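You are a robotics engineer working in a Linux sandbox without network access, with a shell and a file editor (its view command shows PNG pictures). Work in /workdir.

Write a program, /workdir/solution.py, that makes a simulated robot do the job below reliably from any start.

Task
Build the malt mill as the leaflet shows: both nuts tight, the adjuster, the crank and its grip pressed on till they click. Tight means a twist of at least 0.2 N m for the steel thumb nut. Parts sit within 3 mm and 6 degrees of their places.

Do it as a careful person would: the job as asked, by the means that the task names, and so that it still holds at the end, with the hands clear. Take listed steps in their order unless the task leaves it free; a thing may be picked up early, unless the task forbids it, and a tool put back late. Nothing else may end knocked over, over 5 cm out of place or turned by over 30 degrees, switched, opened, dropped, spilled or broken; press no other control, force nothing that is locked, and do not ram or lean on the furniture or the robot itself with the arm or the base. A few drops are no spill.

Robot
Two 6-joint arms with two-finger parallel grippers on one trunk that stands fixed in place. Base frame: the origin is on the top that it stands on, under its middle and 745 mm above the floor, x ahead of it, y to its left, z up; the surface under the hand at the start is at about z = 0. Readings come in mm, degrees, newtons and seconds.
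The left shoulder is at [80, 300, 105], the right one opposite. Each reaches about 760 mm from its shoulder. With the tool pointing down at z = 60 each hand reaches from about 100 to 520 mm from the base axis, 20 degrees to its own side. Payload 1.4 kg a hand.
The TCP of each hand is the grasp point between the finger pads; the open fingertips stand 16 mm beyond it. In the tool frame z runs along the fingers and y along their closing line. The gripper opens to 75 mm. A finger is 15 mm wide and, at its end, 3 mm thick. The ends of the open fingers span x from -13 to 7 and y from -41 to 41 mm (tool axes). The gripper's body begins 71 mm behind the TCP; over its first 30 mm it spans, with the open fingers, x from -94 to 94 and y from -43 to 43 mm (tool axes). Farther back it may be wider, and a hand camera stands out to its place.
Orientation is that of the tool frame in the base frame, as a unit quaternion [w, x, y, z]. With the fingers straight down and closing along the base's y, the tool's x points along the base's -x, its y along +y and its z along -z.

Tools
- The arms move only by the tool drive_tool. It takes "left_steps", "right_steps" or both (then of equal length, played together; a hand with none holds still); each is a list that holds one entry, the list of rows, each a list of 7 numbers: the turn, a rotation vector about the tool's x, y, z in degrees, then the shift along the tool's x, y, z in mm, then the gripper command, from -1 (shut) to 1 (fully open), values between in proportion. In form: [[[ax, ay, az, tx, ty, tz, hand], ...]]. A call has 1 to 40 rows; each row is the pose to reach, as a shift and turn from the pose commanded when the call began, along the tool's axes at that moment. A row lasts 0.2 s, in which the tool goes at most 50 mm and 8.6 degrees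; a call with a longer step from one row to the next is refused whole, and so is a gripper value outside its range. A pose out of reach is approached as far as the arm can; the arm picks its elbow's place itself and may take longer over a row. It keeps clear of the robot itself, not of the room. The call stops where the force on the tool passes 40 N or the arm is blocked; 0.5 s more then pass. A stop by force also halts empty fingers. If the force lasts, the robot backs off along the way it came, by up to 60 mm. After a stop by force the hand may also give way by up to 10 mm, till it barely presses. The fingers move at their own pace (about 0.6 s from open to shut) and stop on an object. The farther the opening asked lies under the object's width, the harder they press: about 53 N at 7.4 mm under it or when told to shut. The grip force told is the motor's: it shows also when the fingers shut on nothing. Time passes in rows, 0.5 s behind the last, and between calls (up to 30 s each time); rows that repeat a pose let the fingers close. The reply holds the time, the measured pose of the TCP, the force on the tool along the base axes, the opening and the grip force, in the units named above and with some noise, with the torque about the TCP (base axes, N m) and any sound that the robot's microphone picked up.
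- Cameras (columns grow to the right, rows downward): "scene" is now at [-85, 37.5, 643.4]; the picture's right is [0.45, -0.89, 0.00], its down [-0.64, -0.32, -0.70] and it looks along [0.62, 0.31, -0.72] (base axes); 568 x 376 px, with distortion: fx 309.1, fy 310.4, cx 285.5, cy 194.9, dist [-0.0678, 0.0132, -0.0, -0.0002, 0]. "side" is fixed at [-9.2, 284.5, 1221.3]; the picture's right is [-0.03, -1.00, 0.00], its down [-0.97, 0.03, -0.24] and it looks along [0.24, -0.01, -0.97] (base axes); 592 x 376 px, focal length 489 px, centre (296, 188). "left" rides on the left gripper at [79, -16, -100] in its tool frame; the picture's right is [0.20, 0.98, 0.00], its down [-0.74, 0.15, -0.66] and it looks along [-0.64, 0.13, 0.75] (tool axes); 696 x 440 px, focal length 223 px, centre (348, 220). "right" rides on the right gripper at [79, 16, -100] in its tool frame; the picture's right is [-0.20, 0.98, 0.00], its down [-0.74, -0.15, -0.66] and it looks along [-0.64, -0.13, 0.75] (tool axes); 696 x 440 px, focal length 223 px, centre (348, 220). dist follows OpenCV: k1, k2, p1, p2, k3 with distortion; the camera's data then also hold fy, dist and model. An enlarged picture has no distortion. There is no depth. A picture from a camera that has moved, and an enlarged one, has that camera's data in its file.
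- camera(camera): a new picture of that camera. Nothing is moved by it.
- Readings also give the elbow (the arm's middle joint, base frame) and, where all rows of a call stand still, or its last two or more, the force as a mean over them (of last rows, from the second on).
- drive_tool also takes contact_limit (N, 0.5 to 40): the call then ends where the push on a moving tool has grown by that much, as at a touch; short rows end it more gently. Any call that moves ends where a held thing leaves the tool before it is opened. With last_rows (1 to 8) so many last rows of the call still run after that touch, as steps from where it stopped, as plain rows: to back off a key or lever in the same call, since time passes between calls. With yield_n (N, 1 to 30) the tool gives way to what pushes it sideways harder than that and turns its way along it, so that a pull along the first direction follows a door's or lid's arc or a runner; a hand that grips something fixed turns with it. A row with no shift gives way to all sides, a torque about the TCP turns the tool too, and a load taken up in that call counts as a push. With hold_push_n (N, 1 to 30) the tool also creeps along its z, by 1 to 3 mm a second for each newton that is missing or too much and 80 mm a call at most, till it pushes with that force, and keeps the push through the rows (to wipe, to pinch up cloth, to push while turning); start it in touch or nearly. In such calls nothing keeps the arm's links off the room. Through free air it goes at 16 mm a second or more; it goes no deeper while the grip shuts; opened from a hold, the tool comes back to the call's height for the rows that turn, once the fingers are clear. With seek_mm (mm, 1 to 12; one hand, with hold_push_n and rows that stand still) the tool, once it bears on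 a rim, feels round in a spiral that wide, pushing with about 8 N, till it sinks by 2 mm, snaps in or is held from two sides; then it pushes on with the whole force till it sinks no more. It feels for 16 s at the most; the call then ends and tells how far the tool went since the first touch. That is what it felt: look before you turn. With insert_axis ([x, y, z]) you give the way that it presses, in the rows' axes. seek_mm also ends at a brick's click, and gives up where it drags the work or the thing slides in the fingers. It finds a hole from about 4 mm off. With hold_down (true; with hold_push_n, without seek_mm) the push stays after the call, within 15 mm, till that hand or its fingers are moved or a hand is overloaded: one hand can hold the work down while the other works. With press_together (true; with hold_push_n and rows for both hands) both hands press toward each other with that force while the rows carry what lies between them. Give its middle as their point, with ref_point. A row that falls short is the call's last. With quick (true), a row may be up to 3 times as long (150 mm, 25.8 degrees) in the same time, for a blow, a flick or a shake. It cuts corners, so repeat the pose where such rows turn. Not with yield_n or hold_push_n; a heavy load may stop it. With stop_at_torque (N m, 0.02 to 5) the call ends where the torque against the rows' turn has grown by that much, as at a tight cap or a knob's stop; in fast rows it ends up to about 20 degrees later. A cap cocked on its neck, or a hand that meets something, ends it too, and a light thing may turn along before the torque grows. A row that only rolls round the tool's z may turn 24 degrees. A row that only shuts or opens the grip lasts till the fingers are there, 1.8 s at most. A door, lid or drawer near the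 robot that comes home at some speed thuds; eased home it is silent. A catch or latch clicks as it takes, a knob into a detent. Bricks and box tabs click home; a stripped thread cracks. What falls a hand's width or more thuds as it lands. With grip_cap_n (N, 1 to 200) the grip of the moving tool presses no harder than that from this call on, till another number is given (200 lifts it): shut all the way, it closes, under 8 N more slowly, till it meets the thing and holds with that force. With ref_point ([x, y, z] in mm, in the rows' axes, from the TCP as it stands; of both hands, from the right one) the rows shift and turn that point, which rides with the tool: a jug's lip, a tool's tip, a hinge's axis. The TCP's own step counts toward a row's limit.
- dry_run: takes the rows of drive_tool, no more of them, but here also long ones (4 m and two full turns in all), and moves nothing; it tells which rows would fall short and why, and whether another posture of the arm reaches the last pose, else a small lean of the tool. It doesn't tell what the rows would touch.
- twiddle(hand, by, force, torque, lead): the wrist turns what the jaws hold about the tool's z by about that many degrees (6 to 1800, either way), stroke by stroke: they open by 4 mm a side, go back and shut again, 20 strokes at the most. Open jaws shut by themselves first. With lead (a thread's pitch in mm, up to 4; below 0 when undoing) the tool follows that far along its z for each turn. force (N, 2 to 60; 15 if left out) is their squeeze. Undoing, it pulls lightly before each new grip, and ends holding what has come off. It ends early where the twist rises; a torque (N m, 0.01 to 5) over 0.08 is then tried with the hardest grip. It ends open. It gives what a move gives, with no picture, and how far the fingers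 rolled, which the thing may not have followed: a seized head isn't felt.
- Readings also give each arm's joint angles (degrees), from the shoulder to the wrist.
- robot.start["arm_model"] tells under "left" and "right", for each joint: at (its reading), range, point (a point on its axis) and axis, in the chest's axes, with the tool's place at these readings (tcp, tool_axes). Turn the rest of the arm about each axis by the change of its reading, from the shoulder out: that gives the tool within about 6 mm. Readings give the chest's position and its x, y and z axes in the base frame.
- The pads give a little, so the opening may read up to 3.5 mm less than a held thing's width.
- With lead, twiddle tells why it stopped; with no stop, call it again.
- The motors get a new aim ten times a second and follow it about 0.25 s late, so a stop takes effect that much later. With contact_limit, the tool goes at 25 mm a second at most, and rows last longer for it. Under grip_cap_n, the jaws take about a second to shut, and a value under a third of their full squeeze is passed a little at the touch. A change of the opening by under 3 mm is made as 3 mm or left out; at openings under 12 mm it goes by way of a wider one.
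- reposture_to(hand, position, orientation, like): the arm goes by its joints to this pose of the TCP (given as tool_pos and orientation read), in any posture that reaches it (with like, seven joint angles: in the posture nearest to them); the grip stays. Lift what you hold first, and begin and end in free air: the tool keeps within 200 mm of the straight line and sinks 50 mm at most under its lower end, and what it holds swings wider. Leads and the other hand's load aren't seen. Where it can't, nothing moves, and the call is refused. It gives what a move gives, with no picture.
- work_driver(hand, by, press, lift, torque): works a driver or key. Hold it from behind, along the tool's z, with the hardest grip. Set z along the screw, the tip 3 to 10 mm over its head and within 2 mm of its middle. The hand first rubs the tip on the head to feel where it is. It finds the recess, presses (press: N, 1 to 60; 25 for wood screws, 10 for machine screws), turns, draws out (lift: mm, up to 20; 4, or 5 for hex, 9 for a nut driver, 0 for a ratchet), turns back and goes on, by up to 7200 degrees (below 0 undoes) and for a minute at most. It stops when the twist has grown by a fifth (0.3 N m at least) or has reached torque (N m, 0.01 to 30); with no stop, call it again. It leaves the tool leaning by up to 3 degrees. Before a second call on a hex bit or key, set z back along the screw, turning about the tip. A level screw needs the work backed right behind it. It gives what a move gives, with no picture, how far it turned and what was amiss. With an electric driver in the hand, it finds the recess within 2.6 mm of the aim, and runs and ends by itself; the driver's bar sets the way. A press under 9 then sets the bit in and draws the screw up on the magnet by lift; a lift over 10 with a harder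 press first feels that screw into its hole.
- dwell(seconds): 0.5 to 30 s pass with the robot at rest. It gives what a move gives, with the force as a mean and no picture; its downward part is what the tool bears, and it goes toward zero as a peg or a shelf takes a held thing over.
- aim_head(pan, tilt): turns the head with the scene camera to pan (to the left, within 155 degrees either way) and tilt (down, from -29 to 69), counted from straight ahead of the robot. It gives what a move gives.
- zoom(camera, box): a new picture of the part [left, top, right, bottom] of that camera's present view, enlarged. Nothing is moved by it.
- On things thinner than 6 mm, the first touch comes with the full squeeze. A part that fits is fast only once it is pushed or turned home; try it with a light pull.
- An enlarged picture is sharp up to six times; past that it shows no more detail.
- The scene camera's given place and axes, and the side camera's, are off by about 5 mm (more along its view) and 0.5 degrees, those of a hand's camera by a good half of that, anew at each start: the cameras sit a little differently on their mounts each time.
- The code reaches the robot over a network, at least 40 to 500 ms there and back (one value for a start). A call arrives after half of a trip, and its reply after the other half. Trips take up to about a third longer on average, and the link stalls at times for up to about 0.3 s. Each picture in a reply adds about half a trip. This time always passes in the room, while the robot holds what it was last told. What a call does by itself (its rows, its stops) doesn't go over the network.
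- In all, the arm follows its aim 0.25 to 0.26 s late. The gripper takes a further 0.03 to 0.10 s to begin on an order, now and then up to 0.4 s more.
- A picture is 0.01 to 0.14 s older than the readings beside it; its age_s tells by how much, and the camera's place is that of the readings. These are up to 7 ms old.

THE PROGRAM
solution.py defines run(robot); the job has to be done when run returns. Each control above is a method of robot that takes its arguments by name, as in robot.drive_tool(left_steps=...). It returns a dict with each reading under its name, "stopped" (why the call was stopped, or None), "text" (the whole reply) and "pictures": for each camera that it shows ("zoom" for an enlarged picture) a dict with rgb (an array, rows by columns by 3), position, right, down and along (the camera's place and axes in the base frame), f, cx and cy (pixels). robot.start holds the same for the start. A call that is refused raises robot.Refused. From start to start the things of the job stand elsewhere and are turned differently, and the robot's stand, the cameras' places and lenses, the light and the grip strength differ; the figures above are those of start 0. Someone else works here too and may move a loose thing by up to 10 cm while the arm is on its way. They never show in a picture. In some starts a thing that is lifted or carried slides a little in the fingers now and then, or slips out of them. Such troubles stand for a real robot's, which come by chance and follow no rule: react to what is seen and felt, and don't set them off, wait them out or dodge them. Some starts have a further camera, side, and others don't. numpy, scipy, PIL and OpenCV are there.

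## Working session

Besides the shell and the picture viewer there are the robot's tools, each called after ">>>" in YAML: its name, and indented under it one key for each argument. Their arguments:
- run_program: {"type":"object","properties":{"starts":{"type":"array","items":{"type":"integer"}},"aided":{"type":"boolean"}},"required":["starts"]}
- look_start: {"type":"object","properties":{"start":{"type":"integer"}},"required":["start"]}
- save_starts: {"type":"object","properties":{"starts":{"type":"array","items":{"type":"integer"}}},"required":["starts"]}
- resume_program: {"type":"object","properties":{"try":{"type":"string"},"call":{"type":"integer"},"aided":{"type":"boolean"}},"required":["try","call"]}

Start 0 reads:
time_s: 0.0
left_tool_pos: [396.4, 296.5, 129.8]
left_orientation: [-0.013, 0.0, 1.0, -0.003]
left_wrist_force: [-0.5, -0.9, -0.1]
left_wrist_torque: [0.0, -0.02, 0.02]
left_grip_width: 75.0
left_finger_force: 0.0
left_joint angles: [0.4, 26.0, 0.0, 71.7, 83.7, 89.7, 0.3]
left_elbow: [195.9, 299.0, 341.8]
right_tool_pos: [398.7, -296.5, 127.4]
right_orientation: [-0.009, -0.001, 1.0, 0.002]
right_wrist_force: [1.0, 0.4, 0.2]
right_wrist_torque: [-0.01, -0.01, 0.04]
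right_grip_width: 75.0
right_finger_force: 0.1
right_joint angles: [0.4, 26.1, 0.0, 72.1, 82.9, 89.7, 0.3]
right_elbow: [196.1, -298.8, 342.1]
chest position: [-0.2, -0.0, 104.9]
chest axes: [[1.0, 0.0, 0.0], [0.0, 1.0, 0.0], [0.0, 0.0, 1.0]]
head pan, tilt: [26.6, 45.9]
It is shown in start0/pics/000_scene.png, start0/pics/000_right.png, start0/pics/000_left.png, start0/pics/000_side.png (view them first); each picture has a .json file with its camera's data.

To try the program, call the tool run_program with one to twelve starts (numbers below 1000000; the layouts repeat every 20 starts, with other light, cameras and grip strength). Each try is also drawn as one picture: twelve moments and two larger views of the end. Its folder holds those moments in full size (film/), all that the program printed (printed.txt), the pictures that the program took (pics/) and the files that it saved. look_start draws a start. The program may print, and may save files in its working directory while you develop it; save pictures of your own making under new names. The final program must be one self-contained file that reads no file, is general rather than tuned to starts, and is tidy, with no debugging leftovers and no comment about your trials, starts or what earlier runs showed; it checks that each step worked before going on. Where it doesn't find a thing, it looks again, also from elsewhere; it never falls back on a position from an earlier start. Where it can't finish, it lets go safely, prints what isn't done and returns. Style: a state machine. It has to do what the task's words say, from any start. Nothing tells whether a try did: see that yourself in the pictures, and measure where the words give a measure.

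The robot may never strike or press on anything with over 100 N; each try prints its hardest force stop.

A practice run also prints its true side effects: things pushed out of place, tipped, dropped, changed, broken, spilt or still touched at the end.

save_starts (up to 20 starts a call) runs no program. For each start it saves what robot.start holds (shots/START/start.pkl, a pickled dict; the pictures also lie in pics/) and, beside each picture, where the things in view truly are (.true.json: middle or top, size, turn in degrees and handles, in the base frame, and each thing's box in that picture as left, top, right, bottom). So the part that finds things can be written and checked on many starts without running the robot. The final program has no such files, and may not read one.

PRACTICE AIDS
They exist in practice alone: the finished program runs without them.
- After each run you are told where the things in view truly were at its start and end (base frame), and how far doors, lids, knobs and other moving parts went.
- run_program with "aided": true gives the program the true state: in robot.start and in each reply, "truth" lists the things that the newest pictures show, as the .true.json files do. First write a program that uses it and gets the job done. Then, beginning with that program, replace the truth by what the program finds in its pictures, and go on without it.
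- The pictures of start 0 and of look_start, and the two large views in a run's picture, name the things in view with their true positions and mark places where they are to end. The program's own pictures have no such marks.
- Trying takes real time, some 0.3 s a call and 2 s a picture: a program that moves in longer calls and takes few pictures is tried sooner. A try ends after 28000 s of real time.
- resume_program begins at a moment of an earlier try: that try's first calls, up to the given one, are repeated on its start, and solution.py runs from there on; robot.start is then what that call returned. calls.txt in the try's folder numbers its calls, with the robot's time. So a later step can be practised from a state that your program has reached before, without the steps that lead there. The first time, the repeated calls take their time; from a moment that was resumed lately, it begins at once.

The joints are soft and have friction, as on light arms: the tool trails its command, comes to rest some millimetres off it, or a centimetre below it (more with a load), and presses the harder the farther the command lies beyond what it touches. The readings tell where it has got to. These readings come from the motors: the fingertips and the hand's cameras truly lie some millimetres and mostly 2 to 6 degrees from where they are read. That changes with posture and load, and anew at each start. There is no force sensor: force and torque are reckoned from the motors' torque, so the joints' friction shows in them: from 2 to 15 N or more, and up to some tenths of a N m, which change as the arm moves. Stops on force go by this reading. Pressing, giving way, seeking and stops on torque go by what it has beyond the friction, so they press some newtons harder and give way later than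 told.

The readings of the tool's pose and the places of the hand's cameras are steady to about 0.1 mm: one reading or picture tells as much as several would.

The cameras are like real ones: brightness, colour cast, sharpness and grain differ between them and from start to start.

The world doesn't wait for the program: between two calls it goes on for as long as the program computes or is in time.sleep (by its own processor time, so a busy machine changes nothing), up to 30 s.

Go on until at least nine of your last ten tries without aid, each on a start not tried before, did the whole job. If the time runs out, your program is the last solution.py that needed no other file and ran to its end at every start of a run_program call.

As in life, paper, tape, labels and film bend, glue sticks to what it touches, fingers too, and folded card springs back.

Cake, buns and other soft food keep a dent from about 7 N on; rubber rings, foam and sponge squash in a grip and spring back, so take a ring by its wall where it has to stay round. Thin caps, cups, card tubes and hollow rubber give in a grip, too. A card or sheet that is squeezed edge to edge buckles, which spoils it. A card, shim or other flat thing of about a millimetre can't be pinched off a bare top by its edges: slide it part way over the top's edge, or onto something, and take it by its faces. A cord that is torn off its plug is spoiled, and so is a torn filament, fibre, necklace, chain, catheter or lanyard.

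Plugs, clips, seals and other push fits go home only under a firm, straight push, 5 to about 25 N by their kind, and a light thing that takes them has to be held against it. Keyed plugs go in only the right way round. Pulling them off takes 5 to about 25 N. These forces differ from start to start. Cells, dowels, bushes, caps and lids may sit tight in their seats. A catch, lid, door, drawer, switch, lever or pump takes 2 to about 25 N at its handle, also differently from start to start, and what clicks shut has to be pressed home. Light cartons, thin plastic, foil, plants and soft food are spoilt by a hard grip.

```bash
cd /workdir; ls -laR . | head -60; cat start0/pics/*.json; nproc; python3 -c "import cv2, scipy, numpy; print(cv2.__version__, scipy.__version__, numpy.__version__)"
```

```text
.:
total 16
drwxr-xr-x  4 agent agent 4096 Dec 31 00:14 .
drwxr-xr-x 22 root  root  4096 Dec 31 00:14 ..
drwxr-xr-x  2 agent agent 4096 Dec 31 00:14 pics
drwxr-xr-x  3 agent agent 4096 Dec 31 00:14 start0

./pics:
total 8
drwxr-xr-x 2 agent agent 4096 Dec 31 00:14 .
drwxr-xr-x 4 agent agent 4096 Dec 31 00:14 ..

./start0:
total 12
drwxr-xr-x 3 agent agent 4096 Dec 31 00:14 .
drwxr-xr-x 4 agent agent 4096 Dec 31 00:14 ..
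drwxr-xr-x 2 agent agent 4096 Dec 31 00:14 pics

./start0/pics:
total 1496
drwxr-xr-x 2 agent agent   4096 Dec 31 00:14 .
drwxr-xr-x 3 agent agent   4096 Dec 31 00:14 ..
-rw-r--r-- 1 agent agent    193 Jan  1  1970 000_left.json
-rw-r--r-- 1 agent agent 462508 Jan  1  1970 000_left.png
-rw-r--r-- 1 agent agent    197 Jan  1  1970 000_right.json
-rw-r--r-- 1 agent agent 366202 Jan  1  1970 000_right.png
-rw-r--r-- 1 agent agent    270 Jan  1  1970 000_scene.json
-rw-r--r-- 1 agent agent 338195 Jan  1  1970 000_scene.png
-rw-r--r-- 1 agent agent    196 Jan  1  1970 000_side.json
-rw-r--r-- 1 agent agent 333038 Jan  1  1970 000_side.png
{"position": [320.2, 280.0, 231.4], "right": [-0.2019, 0.9794, 0.0005], "down": [0.7551, 0.1553, 0.637], "along": [0.6238, 0.129, -0.7709], "f": 223.1, "cx": 348.0, "cy": 220.0, "age_s": 0.031}{"position": [321.4, -280.6, 229.1], "right": [0.2022, 0.9794, 0.0026], "down": [0.7502, -0.1566, 0.6423], "along": [0.6295, -0.1279, -0.7664], "f": 223.1, "cx": 348.0, "cy": 220.0, "age_s": 0.027}{"position": [-85.0, 37.5, 643.4], "right": [0.4474, -0.8943, 0.0], "down": [-0.6422, -0.3213, -0.696], "along": [0.6224, 0.3114, -0.7181], "f": 309.1, "cx": 285.5, "cy": 194.9, "fy": 310.4, "dist": [-0.0678, 0.0132, -0.0, -0.0002, 0], "model": "radial", "age_s": 0.047}{"position": [-9.2, 284.5, 1221.3], "right": [-0.0344, -0.9994, 0.0], "down": [-0.9706, 0.0334, -0.2384], "along": [0.2382, -0.0082, -0.9712], "f": 488.8, "cx": 296.0, "cy": 188.0, "age_s": 0.046}2
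4.12.0 1.16.1 2.3.5
```

View /workdir/start0/pics/000_scene.png

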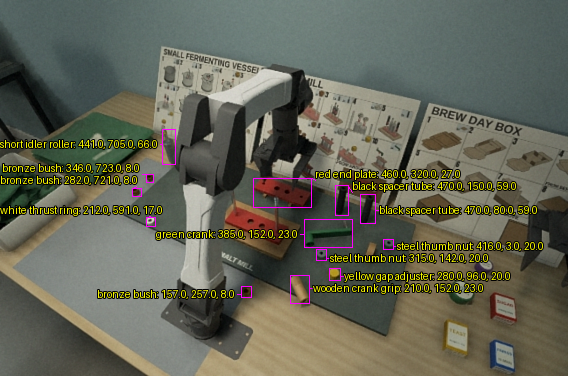

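View /workdir/start0/pics/000_right.png

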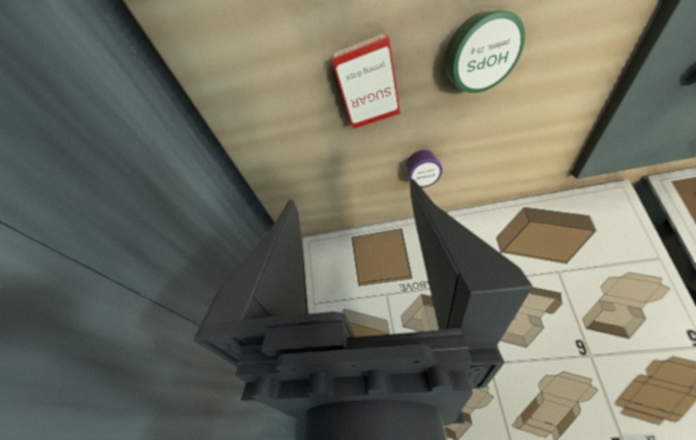

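View /workdir/start0/pics/000_left.png

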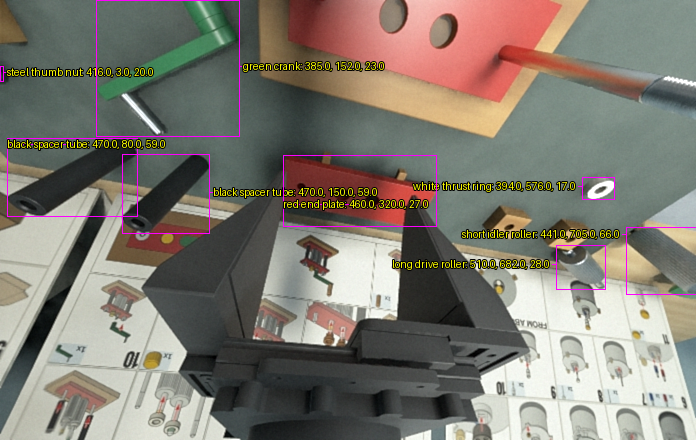

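View /workdir/start0/pics/000_side.png

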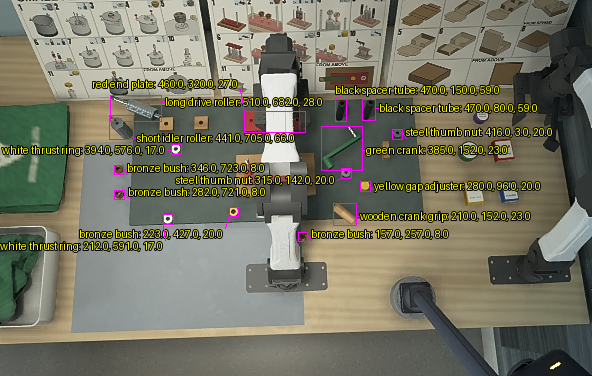

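>>> save_starts:
  starts: [0,1,2,3,4,5,6,7,8,9,10,11,12,13,14,15,16,17,18,19]

```text
shots/0: start.pkl, pics/000_scene.true.json, pics/000_right.true.json, pics/000_left.true.json, pics/000_side.true.json
shots/1: start.pkl, pics/000_scene.true.json, pics/000_right.true.json, pics/000_left.true.json, pics/000_side.true.json
shots/2: start.pkl, pics/000_scene.true.json, pics/000_right.true.json, pics/000_left.true.json, pics/000_side.true.json
shots/3: start.pkl, pics/000_scene.true.json, pics/000_right.true.json, pics/000_left.true.json, pics/000_side.true.json
shots/4: start.pkl, pics/000_scene.true.json, pics/000_right.true.json, pics/000_left.true.json, pics/000_side.true.json
shots/5: start.pkl, pics/000_scene.true.json, pics/000_right.true.json, pics/000_left.true.json, pics/000_side.true.json
shots/6: start.pkl, pics/000_scene.true.json, pics/000_right.true.json, pics/000_left.true.json, pics/000_side.true.json
shots/7: start.pkl, pics/000_scene.true.json, pics/000_right.true.json, pics/000_left.true.json, pics/000_side.true.json
shots/8: start.pkl, pics/000_scene.true.json, pics/000_right.true.json, pics/000_left.true.json, pics/000_side.true.json
shots/9: start.pkl, pics/000_scene.true.json, pics/000_right.true.json, pics/000_left.true.json, pics/000_side.true.json
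shots/10: start.pkl, pics/000_scene.true.json, pics/000_right.true.json, pics/000_left.true.json, pics/000_side.true.json
shots/11: start.pkl, pics/000_scene.true.json, pics/000_right.true.json, pics/000_left.true.json, pics/000_side.true.json
shots/12: start.pkl, pics/000_scene.true.json, pics/000_right.true.json, pics/000_left.true.json, pics/000_side.true.json
shots/13: start.pkl, pics/000_scene.true.json, pics/000_right.true.json, pics/000_left.true.json, pics/000_side.true.json
shots/14: start.pkl, pics/000_scene.true.json, pics/000_right.true.json, pics/000_left.true.json, pics/000_side.true.json
shots/15: start.pkl, pics/000_scene.true.json, pics/000_right.true.json, pics/000_left.true.json, pics/000_side.true.json
shots/16: start.pkl, pics/000_scene.true.json, pics/000_right.true.json, pics/000_left.true.json, pics/000_side.true.json
shots/17: start.pkl, pics/000_scene.true.json, pics/000_right.true.json, pics/000_left.true.json, pics/000_side.true.json
shots/18: start.pkl, pics/000_scene.true.json, pics/000_right.true.json, pics/000_left.true.json, pics/000_side.true.json
shots/19: start.pkl, pics/000_scene.true.json, pics/000_right.true.json, pics/000_left.true.json, pics/000_side.true.json
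```

>>> look_start:
  start: 1

```text
time_s: 0.0
left_tool_pos: [398.5, 296.4, 119.3]
left_orientation: [-0.009, 0.0, 1.0, -0.003]
left_wrist_force: [0.1, -0.3, -0.2]
left_wrist_torque: [-0.01, 0.02, 0.0]
left_grip_width: 75.0
left_finger_force: 0.1
left_joint angles: [0.4, 25.8, 0.0, 74.3, 80.9, 89.6, 0.4]
left_elbow: [195.2, 299.1, 342.9]
right_tool_pos: [397.6, -296.9, 105.1]
right_orientation: [-0.011, 0.001, 1.0, 0.002]
right_wrist_force: [0.1, 0.5, 0.8]
right_wrist_torque: [0.01, 0.03, 0.01]
right_grip_width: 75.0
right_finger_force: 0.1
right_joint angles: [0.3, 25.7, 0.0, 77.8, 77.8, 89.8, 0.4]
right_elbow: [193.9, -299.0, 342.9]
chest position: [-0.1, -0.1, 105.0]
chest axes: [[1.0, 0.0, 0.0], [0.0, 1.0, 0.0], [0.0, 0.0, 1.0]]
head pan, tilt: [22.6, 57.5]
pictures: runs/002_start1/pics/000_scene.png, runs/002_start1/pics/000_right.png, runs/002_start1/pics/000_left.png, runs/002_start1/pics/000_side.png
```

```bash
cd /workdir; ls shots/0 shots/0/pics; python3 - <<'E'
import json,pickle
for c in ['scene','side','left','right']:
    d=json.load(open(f'shots/0/pics/000_{c}.true.json'))
    print(c); print(json.dumps(d)[:6000]); print()
s=pickle.load(open('shots/0/start.pkl','rb'))
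for k,v in s.items():
    if k=='pictures':
        for c,p in v.items(): print(c,{a:(b if a!='rgb' else b.shape) for a,b in p.items()})
    else: print(k,v)
E
```

```text
shots/0:
pics
start.pkl

shots/0/pics:
000_left.json
000_left.png
000_left.true.json
000_right.json
000_right.png
000_right.true.json
000_scene.json
000_scene.png
000_scene.true.json
000_side.json
000_side.png
000_side.true.json
scene
{"time_s": 0.0, "things": [{"name": "bronze bush", "centre": [223.0, 427.0, 20.0], "size": [22.0, 22.0, 16.0], "yaw": -158.0, "tilt": 0, "foot_top_z": [12.0, 29.0]}, {"name": "bronze bush", "centre": [282.0, 721.0, 8.0], "size": [22.0, 22.0, 16.0], "yaw": 109.0, "tilt": 180, "foot_top_z": [0.0, 17.0], "box": [132, 188, 141, 196]}, {"name": "bronze bush", "centre": [157.0, 257.0, 8.0], "size": [22.0, 22.0, 16.0], "yaw": -17.0, "tilt": 0, "foot_top_z": [0.0, 17.0], "box": [241, 286, 251, 297]}, {"name": "bronze bush", "centre": [346.0, 723.0, 8.0], "size": [22.0, 22.0, 16.0], "yaw": 170.0, "tilt": 0, "foot_top_z": [0.0, 17.0], "box": [146, 174, 153, 182]}, {"name": "long drive roller", "centre": [510.0, 682.0, 28.0], "size": [32.0, 32.0, 145.0], "yaw": 155.0, "tilt": 90, "foot_top_z": [6.0, 49.0]}, {"name": "short idler roller", "centre": [441.0, 705.0, 66.0], "size": [32.0, 32.0, 133.0], "yaw": -70.0, "tilt": 0, "foot_top_z": [0.0, 133.0], "box": [162, 129, 175, 164]}, {"name": "white thrust ring", "centre": [212.0, 591.0, 17.0], "size": [23.0, 23.0, 9.0], "yaw": -49.0, "tilt": 0, "foot_top_z": [12.0, 21.0], "box": [146, 217, 155, 226]}, {"name": "black spacer tube", "centre": [470.0, 150.0, 59.0], "size": [20.0, 20.0, 93.0], "yaw": -90.0, "tilt": 0, "foot_top_z": [12.0, 105.0], "box": [335, 185, 348, 215]}, {"name": "white thrust ring", "centre": [394.0, 576.0, 17.0], "size":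 [23.0, 23.0, 9.0], "yaw": -33.0, "tilt": 0, "foot_top_z": [12.0, 21.0]}, {"name": "black spacer tube", "centre": [470.0, 80.0, 59.0], "size": [20.0, 20.0, 93.0], "yaw": -90.0, "tilt": 0, "foot_top_z": [12.0, 105.0], "box": [360, 194, 375, 223]}, {"name": "red end plate", "centre": [460.0, 320.0, 27.0], "size": [156.0, 54.0, 10.0], "yaw": -90.0, "tilt": 0, "foot_top_z": [22.0, 32.0], "box": [253, 178, 311, 207]}, {"name": "steel thumb nut", "centre": [315.0, 142.0, 20.0], "size": [24.0, 24.0, 16.0], "yaw": -142.0, "tilt": 0, "foot_top_z": [12.0, 28.0], "box": [316, 249, 326, 260]}, {"name": "steel thumb nut", "centre": [416.0, 3.0, 20.0], "size": [24.0, 24.0, 16.0], "yaw": 116.0, "tilt": 0, "foot_top_z": [12.0, 28.0], "box": [383, 239, 393, 249]}, {"name": "yellow gap adjuster", "centre": [280.0, 96.0, 20.0], "size": [23.0, 23.0, 16.0], "yaw": -120.0, "tilt": 0, "foot_top_z": [12.0, 28.0], "box": [329, 268, 340, 280]}, {"name": "green crank", "centre": [385.0, 152.0, 23.0], "size": [122.0, 22.0, 68.0], "yaw": 121.0, "tilt": 90, "foot_top_z": [12.0, 34.0], "box": [304, 219, 352, 247]}, {"name": "wooden crank grip", "centre": [210.0, 152.0, 23.0], "size": [23.0, 23.0, 60.0], "yaw": -42.0, "tilt": 90, "foot_top_z": [9.0, 37.0], "box": [290, 275, 309, 303]}]}

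side
{"time_s": 0.0, "things": [{"name": "bronze bush", "centre": [223.0, 427.0, 20.0], "size": [22.0, 22.0, 16.0], "yaw": -158.0, "tilt": 0, "foot_top_z": [12.0, 29.0], "box": [229, 207, 238, 216]}, {"name": "bronze bush", "centre": [282.0, 721.0, 8.0], "size": [22.0, 22.0, 16.0], "yaw": 109.0, "tilt": 180, "foot_top_z": [0.0, 17.0], "box": [114, 190, 124, 199]}, {"name": "bronze bush", "centre": [157.0, 257.0, 8.0], "size": [22.0, 22.0, 16.0], "yaw": -17.0, "tilt": 0, "foot_top_z": [0.0, 17.0], "box": [298, 232, 307, 241]}, {"name": "bronze bush", "centre": [346.0, 723.0, 8.0], "size": [22.0, 22.0, 16.0], "yaw": 170.0, "tilt": 0, "foot_top_z": [0.0, 17.0], "box": [114, 165, 123, 174]}, {"name": "long drive roller", "centre": [510.0, 682.0, 28.0], "size": [32.0, 32.0, 145.0], "yaw": 155.0, "tilt": 90, "foot_top_z": [6.0, 49.0], "box": [110, 95, 161, 121]}, {"name": "short idler roller", "centre": [441.0, 705.0, 66.0], "size": [32.0, 32.0, 133.0], "yaw": -70.0, "tilt": 0, "foot_top_z": [0.0, 133.0], "box": [109, 115, 133, 139]}, {"name": "white thrust ring", "centre": [212.0, 591.0, 17.0], "size": [23.0, 23.0, 9.0], "yaw": -49.0, "tilt": 0, "foot_top_z": [12.0, 21.0], "box": [163, 214, 173, 224]}, {"name": "black spacer tube", "centre": [470.0, 150.0, 59.0], "size": [20.0, 20.0, 93.0], "yaw": -90.0, "tilt": 0, "foot_top_z": [12.0, 105.0], "box": [335, 99, 346, 121]}, {"name": "white thrust ring", "centre": [394.0, 576.0, 17.0], "size": [23.0, 23.0, 9.0], "yaw": -33.0, "tilt": 0, "foot_top_z": [12.0, 21.0], "box": [171, 144, 181, 154]}, {"name": "black spacer tube", "centre": [470.0, 80.0, 59.0], "size": [20.0, 20.0, 93.0], "yaw": -90.0, "tilt": 0, "foot_top_z": [12.0, 105.0], "box": [362, 99, 375, 120]}, {"name": "red end plate", "centre": [460.0, 320.0, 27.0], "size": [156.0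, 54.0, 10.0], "yaw": -90.0, "tilt": 0, "foot_top_z": [22.0, 32.0], "box": [244, 111, 305, 132]}, {"name": "steel thumb nut", "centre": [315.0, 142.0, 20.0], "size": [24.0, 24.0, 16.0], "yaw": -142.0, "tilt": 0, "foot_top_z": [12.0, 28.0], "box": [341, 168, 351, 178]}, {"name": "steel thumb nut", "centre": [416.0, 3.0, 20.0], "size": [24.0, 24.0, 16.0], "yaw": 116.0, "tilt": 0, "foot_top_z": [12.0, 28.0], "box": [392, 129, 402, 139]}, {"name": "yellow gap adjuster", "centre": [280.0, 96.0, 20.0], "size": [23.0, 23.0, 16.0], "yaw": -120.0, "tilt": 0, "foot_top_z": [12.0, 28.0], "box": [360, 181, 370, 191]}, {"name": "green crank", "centre": [385.0, 152.0, 23.0], "size": [122.0, 22.0, 68.0], "yaw": 121.0, "tilt": 90, "foot_top_z": [12.0, 34.0], "box": [321, 126, 362, 170]}, {"name": "wooden crank grip", "centre": [210.0, 152.0, 23.0], "size": [23.0, 23.0, 60.0], "yaw": -42.0, "tilt": 90, "foot_top_z": [9.0, 37.0], "box": [333, 203, 356, 225]}]}

left
{"time_s": 0.0, "things": [{"name": "bronze bush", "centre": [223.0, 427.0, 20.0], "size": [22.0, 22.0, 16.0], "yaw": -158.0, "tilt": 0, "foot_top_z": [12.0, 29.0]}, {"name": "bronze bush", "centre": [282.0, 721.0, 8.0], "size": [22.0, 22.0, 16.0], "yaw": 109.0, "tilt": 180, "foot_top_z": [0.0, 17.0]}, {"name": "bronze bush", "centre": [157.0, 257.0, 8.0], "size": [22.0, 22.0, 16.0], "yaw": -17.0, "tilt": 0, "foot_top_z": [0.0, 17.0]}, {"name": "bronze bush", "centre": [346.0, 723.0, 8.0], "size": [22.0, 22.0, 16.0], "yaw": 170.0, "tilt": 0, "foot_top_z": [0.0, 17.0]}, {"name": "long drive roller", "centre": [510.0, 682.0, 28.0], "size": [32.0, 32.0, 145.0], "yaw": 155.0, "tilt": 90, "foot_top_z": [6.0, 49.0], "box": [556, 245, 605, 289]}, {"name": "short idler roller", "centre": [441.0, 705.0, 66.0], "size": [32.0, 32.0, 133.0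], "yaw": -70.0, "tilt": 0, "foot_top_z": [0.0, 133.0], "box": [626, 227, 696, 294]}, {"name": "white thrust ring", "centre": [212.0, 591.0, 17.0], "size": [23.0, 23.0, 9.0], "yaw": -49.0, "tilt": 0, "foot_top_z": [12.0, 21.0]}, {"name": "black spacer tube", "centre": [470.0, 150.0, 59.0], "size": [20.0, 20.0, 93.0], "yaw": -90.0, "tilt": 0, "foot_top_z": [12.0, 105.0], "box": [122, 154, 209, 233]}, {"name": "white thrust ring", "centre": [394.0, 576.0, 17.0], "size": [23.0, 23.0, 9.0], "yaw": -33.0, "tilt": 0, "foot_top_z": [12.0, 21.0], "box": [582, 177, 614, 199]}, {"name": "black spacer tube", "centre": [470.0, 80.0, 59.0], "size": [20.0, 20.0, 93.0], "yaw": -90.0, "tilt": 0, "foot_top_z": [12.0, 105.0], "box": [7, 138, 137, 216]}, {"name": "red end plate", "centre": [460.0, 320.0, 27.0], "size": [156.0, 54.0, 10.0], "yaw": -90.0, "tilt": 0, "foot_top_z": [22.0, 32.0], "box": [283, 155, 436, 226]}, {"name": "steel thumb nut", "centre": [315.0, 142.0, 20.0], "size": [24.0, 24.0, 16.0], "yaw": -142.0, "tilt": 0, "foot_top_z": [12.0, 28.0]}, {"name": "steel thumb nut", "centre": [416.0, 3.0, 20.0], "size": [24.0, 24.0, 16.0], "yaw": 116.0, "tilt": 0, "foot_top_z": [12.0, 28.0], "box": [0, 66, 3, 81]}, {"name": "yellow gap adjuster", "centre": [280.0, 96.0, 20.0], "size": [23.0, 23.0, 16.0], "yaw": -120.0, "tilt": 0, "foot_top_z": [12.0, 28.0]}, {"name": "green crank", "centre": [385.0, 152.0, 23.0], "size": [122.0, 22.0, 68.0], "yaw": 121.0, "tilt": 90, "foot_top_z": [12.0, 34.0], "box": [96, 0, 239, 136]}, {"name": "wooden crank grip", "centre": [210.0, 152.0, 23.0], "size": [23.0, 23.0, 60.0], "yaw": -42.0, "tilt": 90, "foot_top_z": [9.0, 37.0]}]}

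right
{"time_s": 0.0, "things": [{"name": "bronze bush", "centre": [223.0, 427.0, 20.0], "size": [22.0, 22.0, 16.0], "yaw": -158.0, "tilt": 0, "foot_top_z": [12.0, 29.0]}, {"name": "bronze bush", "centre": [282.0, 721.0, 8.0], "size": [22.0, 22.0, 16.0], "yaw": 109.0, "tilt": 180, "foot_top_z": [0.0, 17.0]}, {"name": "bronze bush", "centre": [157.0, 257.0, 8.0], "size": [22.0, 22.0, 16.0], "yaw": -17.0, "tilt": 0, "foot_top_z": [0.0, 17.0]}, {"name": "bronze bush", "centre": [346.0, 723.0, 8.0], "size": [22.0, 22.0, 16.0], "yaw": 170.0, "tilt": 0, "foot_top_z": [0.0, 17.0]}, {"name": "long drive roller", "centre": [510.0, 682.0, 28.0], "size": [32.0, 32.0, 145.0], "yaw": 155.0, "tilt": 90, "foot_top_z": [6.0, 49.0]}, {"name": "short idler roller", "centre": [441.0, 705.0, 66.0], "size": [32.0, 32.0, 133.0], "yaw": -70.0, "tilt": 0, "foot_top_z": [0.0, 133.0]}, {"name": "white thrust ring", "centre": [212.0, 591.0, 17.0], "size": [23.0, 23.0, 9.0], "yaw": -49.0, "tilt": 0, "foot_top_z": [12.0, 21.0]}, {"name": "black spacer tube", "centre": [470.0, 150.0, 59.0], "size": [20.0, 20.0, 93.0], "yaw": -90.0, "tilt": 0, "foot_top_z": [12.0, 105.0]}, {"name": "white thrust ring", "centre": [394.0, 576.0, 17.0], "size": [23.0, 23.0, 9.0], "yaw": -33.0, "tilt": 0, "foot_top_z": [12.0, 21.0]}, {"name": "black spacer tube", "centre": [470.0, 80.0, 59.0], "size": [20.0, 20.0, 93.0], "yaw": -90.0, "tilt": 0, "foot_top_z": [12.0, 105.0]}, {"name": "red end plate", "centre": [460.0, 320.0, 27.0], "size": [156.0, 54.0, 10.0], "yaw": -90.0, "tilt": 0, "foot_top_z": [22.0, 32.0]}, {"name": "steel thumb nut", "centre": [315.0, 142.0, 20.0], "size": [24.0, 24.0, 16.0], "yaw": -142.0, "tilt": 0, "foot_top_z": [12.0, 28.0]}, {"name": "steel thumb nut", "centre": [416.0, 3.0, 20.0], "size": [24.0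, 24.0, 16.0], "yaw": 116.0, "tilt": 0, "foot_top_z": [12.0, 28.0]}, {"name": "yellow gap adjuster", "centre": [280.0, 96.0, 20.0], "size": [23.0, 23.0, 16.0], "yaw": -120.0, "tilt": 0, "foot_top_z": [12.0, 28.0]}, {"name": "green crank", "centre": [385.0, 152.0, 23.0], "size": [122.0, 22.0, 68.0], "yaw": 121.0, "tilt": 90, "foot_top_z": [12.0, 34.0]}, {"name": "wooden crank grip", "centre": [210.0, 152.0, 23.0], "size": [23.0, 23.0, 60.0], "yaw": -42.0, "tilt": 90, "foot_top_z": [9.0, 37.0]}]}

stopped None
text time_s: 0.0
left_tool_pos: [396.4, 296.5, 129.8]
left_orientation: [-0.013, 0.0, 1.0, -0.003]
left_wrist_force: [-0.5, -0.9, -0.1]
left_wrist_torque: [0.0, -0.02, 0.02]
left_grip_width: 75.0
left_finger_force: 0.0
left_joint angles: [0.4, 26.0, 0.0, 71.7, 83.7, 89.7, 0.3]
left_elbow: [195.9, 299.0, 341.8]
right_tool_pos: [398.7, -296.5, 127.4]
right_orientation: [-0.009, -0.001, 1.0, 0.002]
right_wrist_force: [1.0, 0.4, 0.2]
right_wrist_torque: [-0.01, -0.01, 0.04]
right_grip_width: 75.0
right_finger_force: 0.1
right_joint angles: [0.4, 26.1, 0.0, 72.1, 82.9, 89.7, 0.3]
right_elbow: [196.1, -298.8, 342.1]
chest position: [-0.2, -0.0, 104.9]
chest axes: [[1.0, 0.0, 0.0], [0.0, 1.0, 0.0], [0.0, 0.0, 1.0]]
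head pan, tilt: [26.6, 45.9]
time_s 0.0
left_tool_pos [396.4, 296.5, 129.8]
left_orientation [-0.013, 0.0, 1.0, -0.003]
left_wrist_force [-0.5, -0.9, -0.1]
left_wrist_torque [0.0, -0.02, 0.02]
left_grip_width 75.0
left_finger_force 0.0
left_joint angles [0.4, 26.0, 0.0, 71.7, 83.7, 89.7, 0.3]
left_elbow [195.9, 299.0, 341.8]
right_tool_pos [398.7, -296.5, 127.4]
right_orientation [-0.009, -0.001, 1.0, 0.002]
right_wrist_force [1.0, 0.4, 0.2]
right_wrist_torque [-0.01, -0.01, 0.04]
right_grip_width 75.0
right_finger_force 0.1
right_joint angles [0.4, 26.1, 0.0, 72.1, 82.9, 89.7, 0.3]
right_elbow [196.1, -298.8, 342.1]
chest position [-0.2, -0.0, 104.9]
chest axes [[1.0, 0.0, 0.0], [0.0, 1.0, 0.0], [0.0, 0.0, 1.0]]
head pan, tilt [26.6, 45.9]
scene {'position': array([-85. ,  37.5, 643.4]), 'right': array([ 0.4474, -0.8943,  0.    ]), 'down': array([-0.6422, -0.3213, -0.696 ]), 'along': array([ 0.6224,  0.3114, -0.7181]), 'f': 309.1, 'cx': 285.5, 'cy': 194.9, 'fy': 310.4, 'dist': array([-0.0678,  0.0132, -0.    , -0.0002,  0.    ]), 'model': 'radial', 'age_s': 0.047, 'rgb': (376, 568, 3)}
right {'position': array([ 321.4, -280.6,  229.1]), 'right': array([0.2022, 0.9794, 0.0026]), 'down': array([ 0.7502, -0.1566,  0.6423]), 'along': array([ 0.6295, -0.1279, -0.7664]), 'f': 223.1, 'cx': 348.0, 'cy': 220.0, 'age_s': 0.027, 'rgb': (440, 696, 3)}
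left {'position': array([320.2, 280. , 231.4]), 'right': array([-2.019e-01,  9.794e-01,  5.000e-04]), 'down': array([0.7551, 0.1553, 0.637 ]), 'along': array([ 0.6238,  0.129 , -0.7709]), 'f': 223.1, 'cx': 348.0, 'cy': 220.0, 'age_s': 0.031, 'rgb': (440, 696, 3)}
side {'position': array([  -9.2,  284.5, 1221.3]), 'right': array([-0.0344, -0.9994,  0.    ]), 'down': array([-0.9706,  0.0334, -0.2384]), 'along': array([ 0.2382, -0.0082, -0.9712]), 'f': 488.8, 'cx': 296.0, 'cy': 188.0, 'age_s': 0.046, 'rgb': (376, 592, 3)}
arm_model {'left': {'at': [0.36, 26.04, 0.0, 71.68, 83.73, 89.66, 0.35], 'range': [[-148.0, 173.0], [-88.0, 118.0], [0.0, 0.0], [2.0, 175.0], [-88.0, 88.0], [2.0, 178.0], [-118.0, 118.0]], 'point': [[60.0, 300.0, -40.9], [80.0, 299.8, 0.0], [80.0, 299.8, 0.0], [195.9, 299.1, 237.2], [446.7, 297.5, 263.8], [484.3, 297.3, 188.8], [444.0, 297.4, 154.5]], 'axis': [[0.0, 0.0, -1.0], [0.0063, 1.0, 0.0], [0.0, 0.0, 0.0], [0.0063, 1.0, 0.0], [0.0063, 1.0, 0.0], [0.9997, -0.0063, -0.0254], [0.0254, 0.0057, 0.9997]], 'slides': [False, False, False, False, False, False, False], 'tcp': [396.6, 296.6, 24.7], 'tool_axes': [[-0.9997, 0.0002, 0.0254], [0.0001, 1.0, -0.0057], [-0.0254, -0.0057, -0.9997]]}, 'right': {'at': [0.39, 26.07, 0.0, 72.07, 82.89, 89.68, 0.3], 'range': [[-148.0, 173.0], [-88.0, 118.0], [0.0, 0.0], [2.0, 175.0], [-88.0, 88.0], [2.0, 178.0], [-118.0, 118.0]], 'point': [[60.0, -300.0, -40.9], [80.0, -299.8, 0.0], [80.0, -299.8, 0.0], [196.0, -299.0, 237.2], [447.1, -297.3, 261.9], [485.2, -297.1, 187.2], [445.1, -297.2, 152.6]], 'axis': [[0.0, 0.0, 1.0], [-0.0068, 1.0, 0.0], [0.0, 0.0, 0.0], [-0.0068, 1.0, 0.0], [-0.0068, 1.0, 0.0], [-0.9998, -0.0068, 0.018], [-0.0181, 0.0055, -0.9998]], 'slides': [False, False, False, False, False, False, False], 'tcp':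 [398.7, -296.5, 22.4], 'tool_axes': [[-0.9998, -0.0015, 0.0181], [-0.0014, 1.0, 0.0055], [-0.0181, 0.0055, -0.9998]]}}
```

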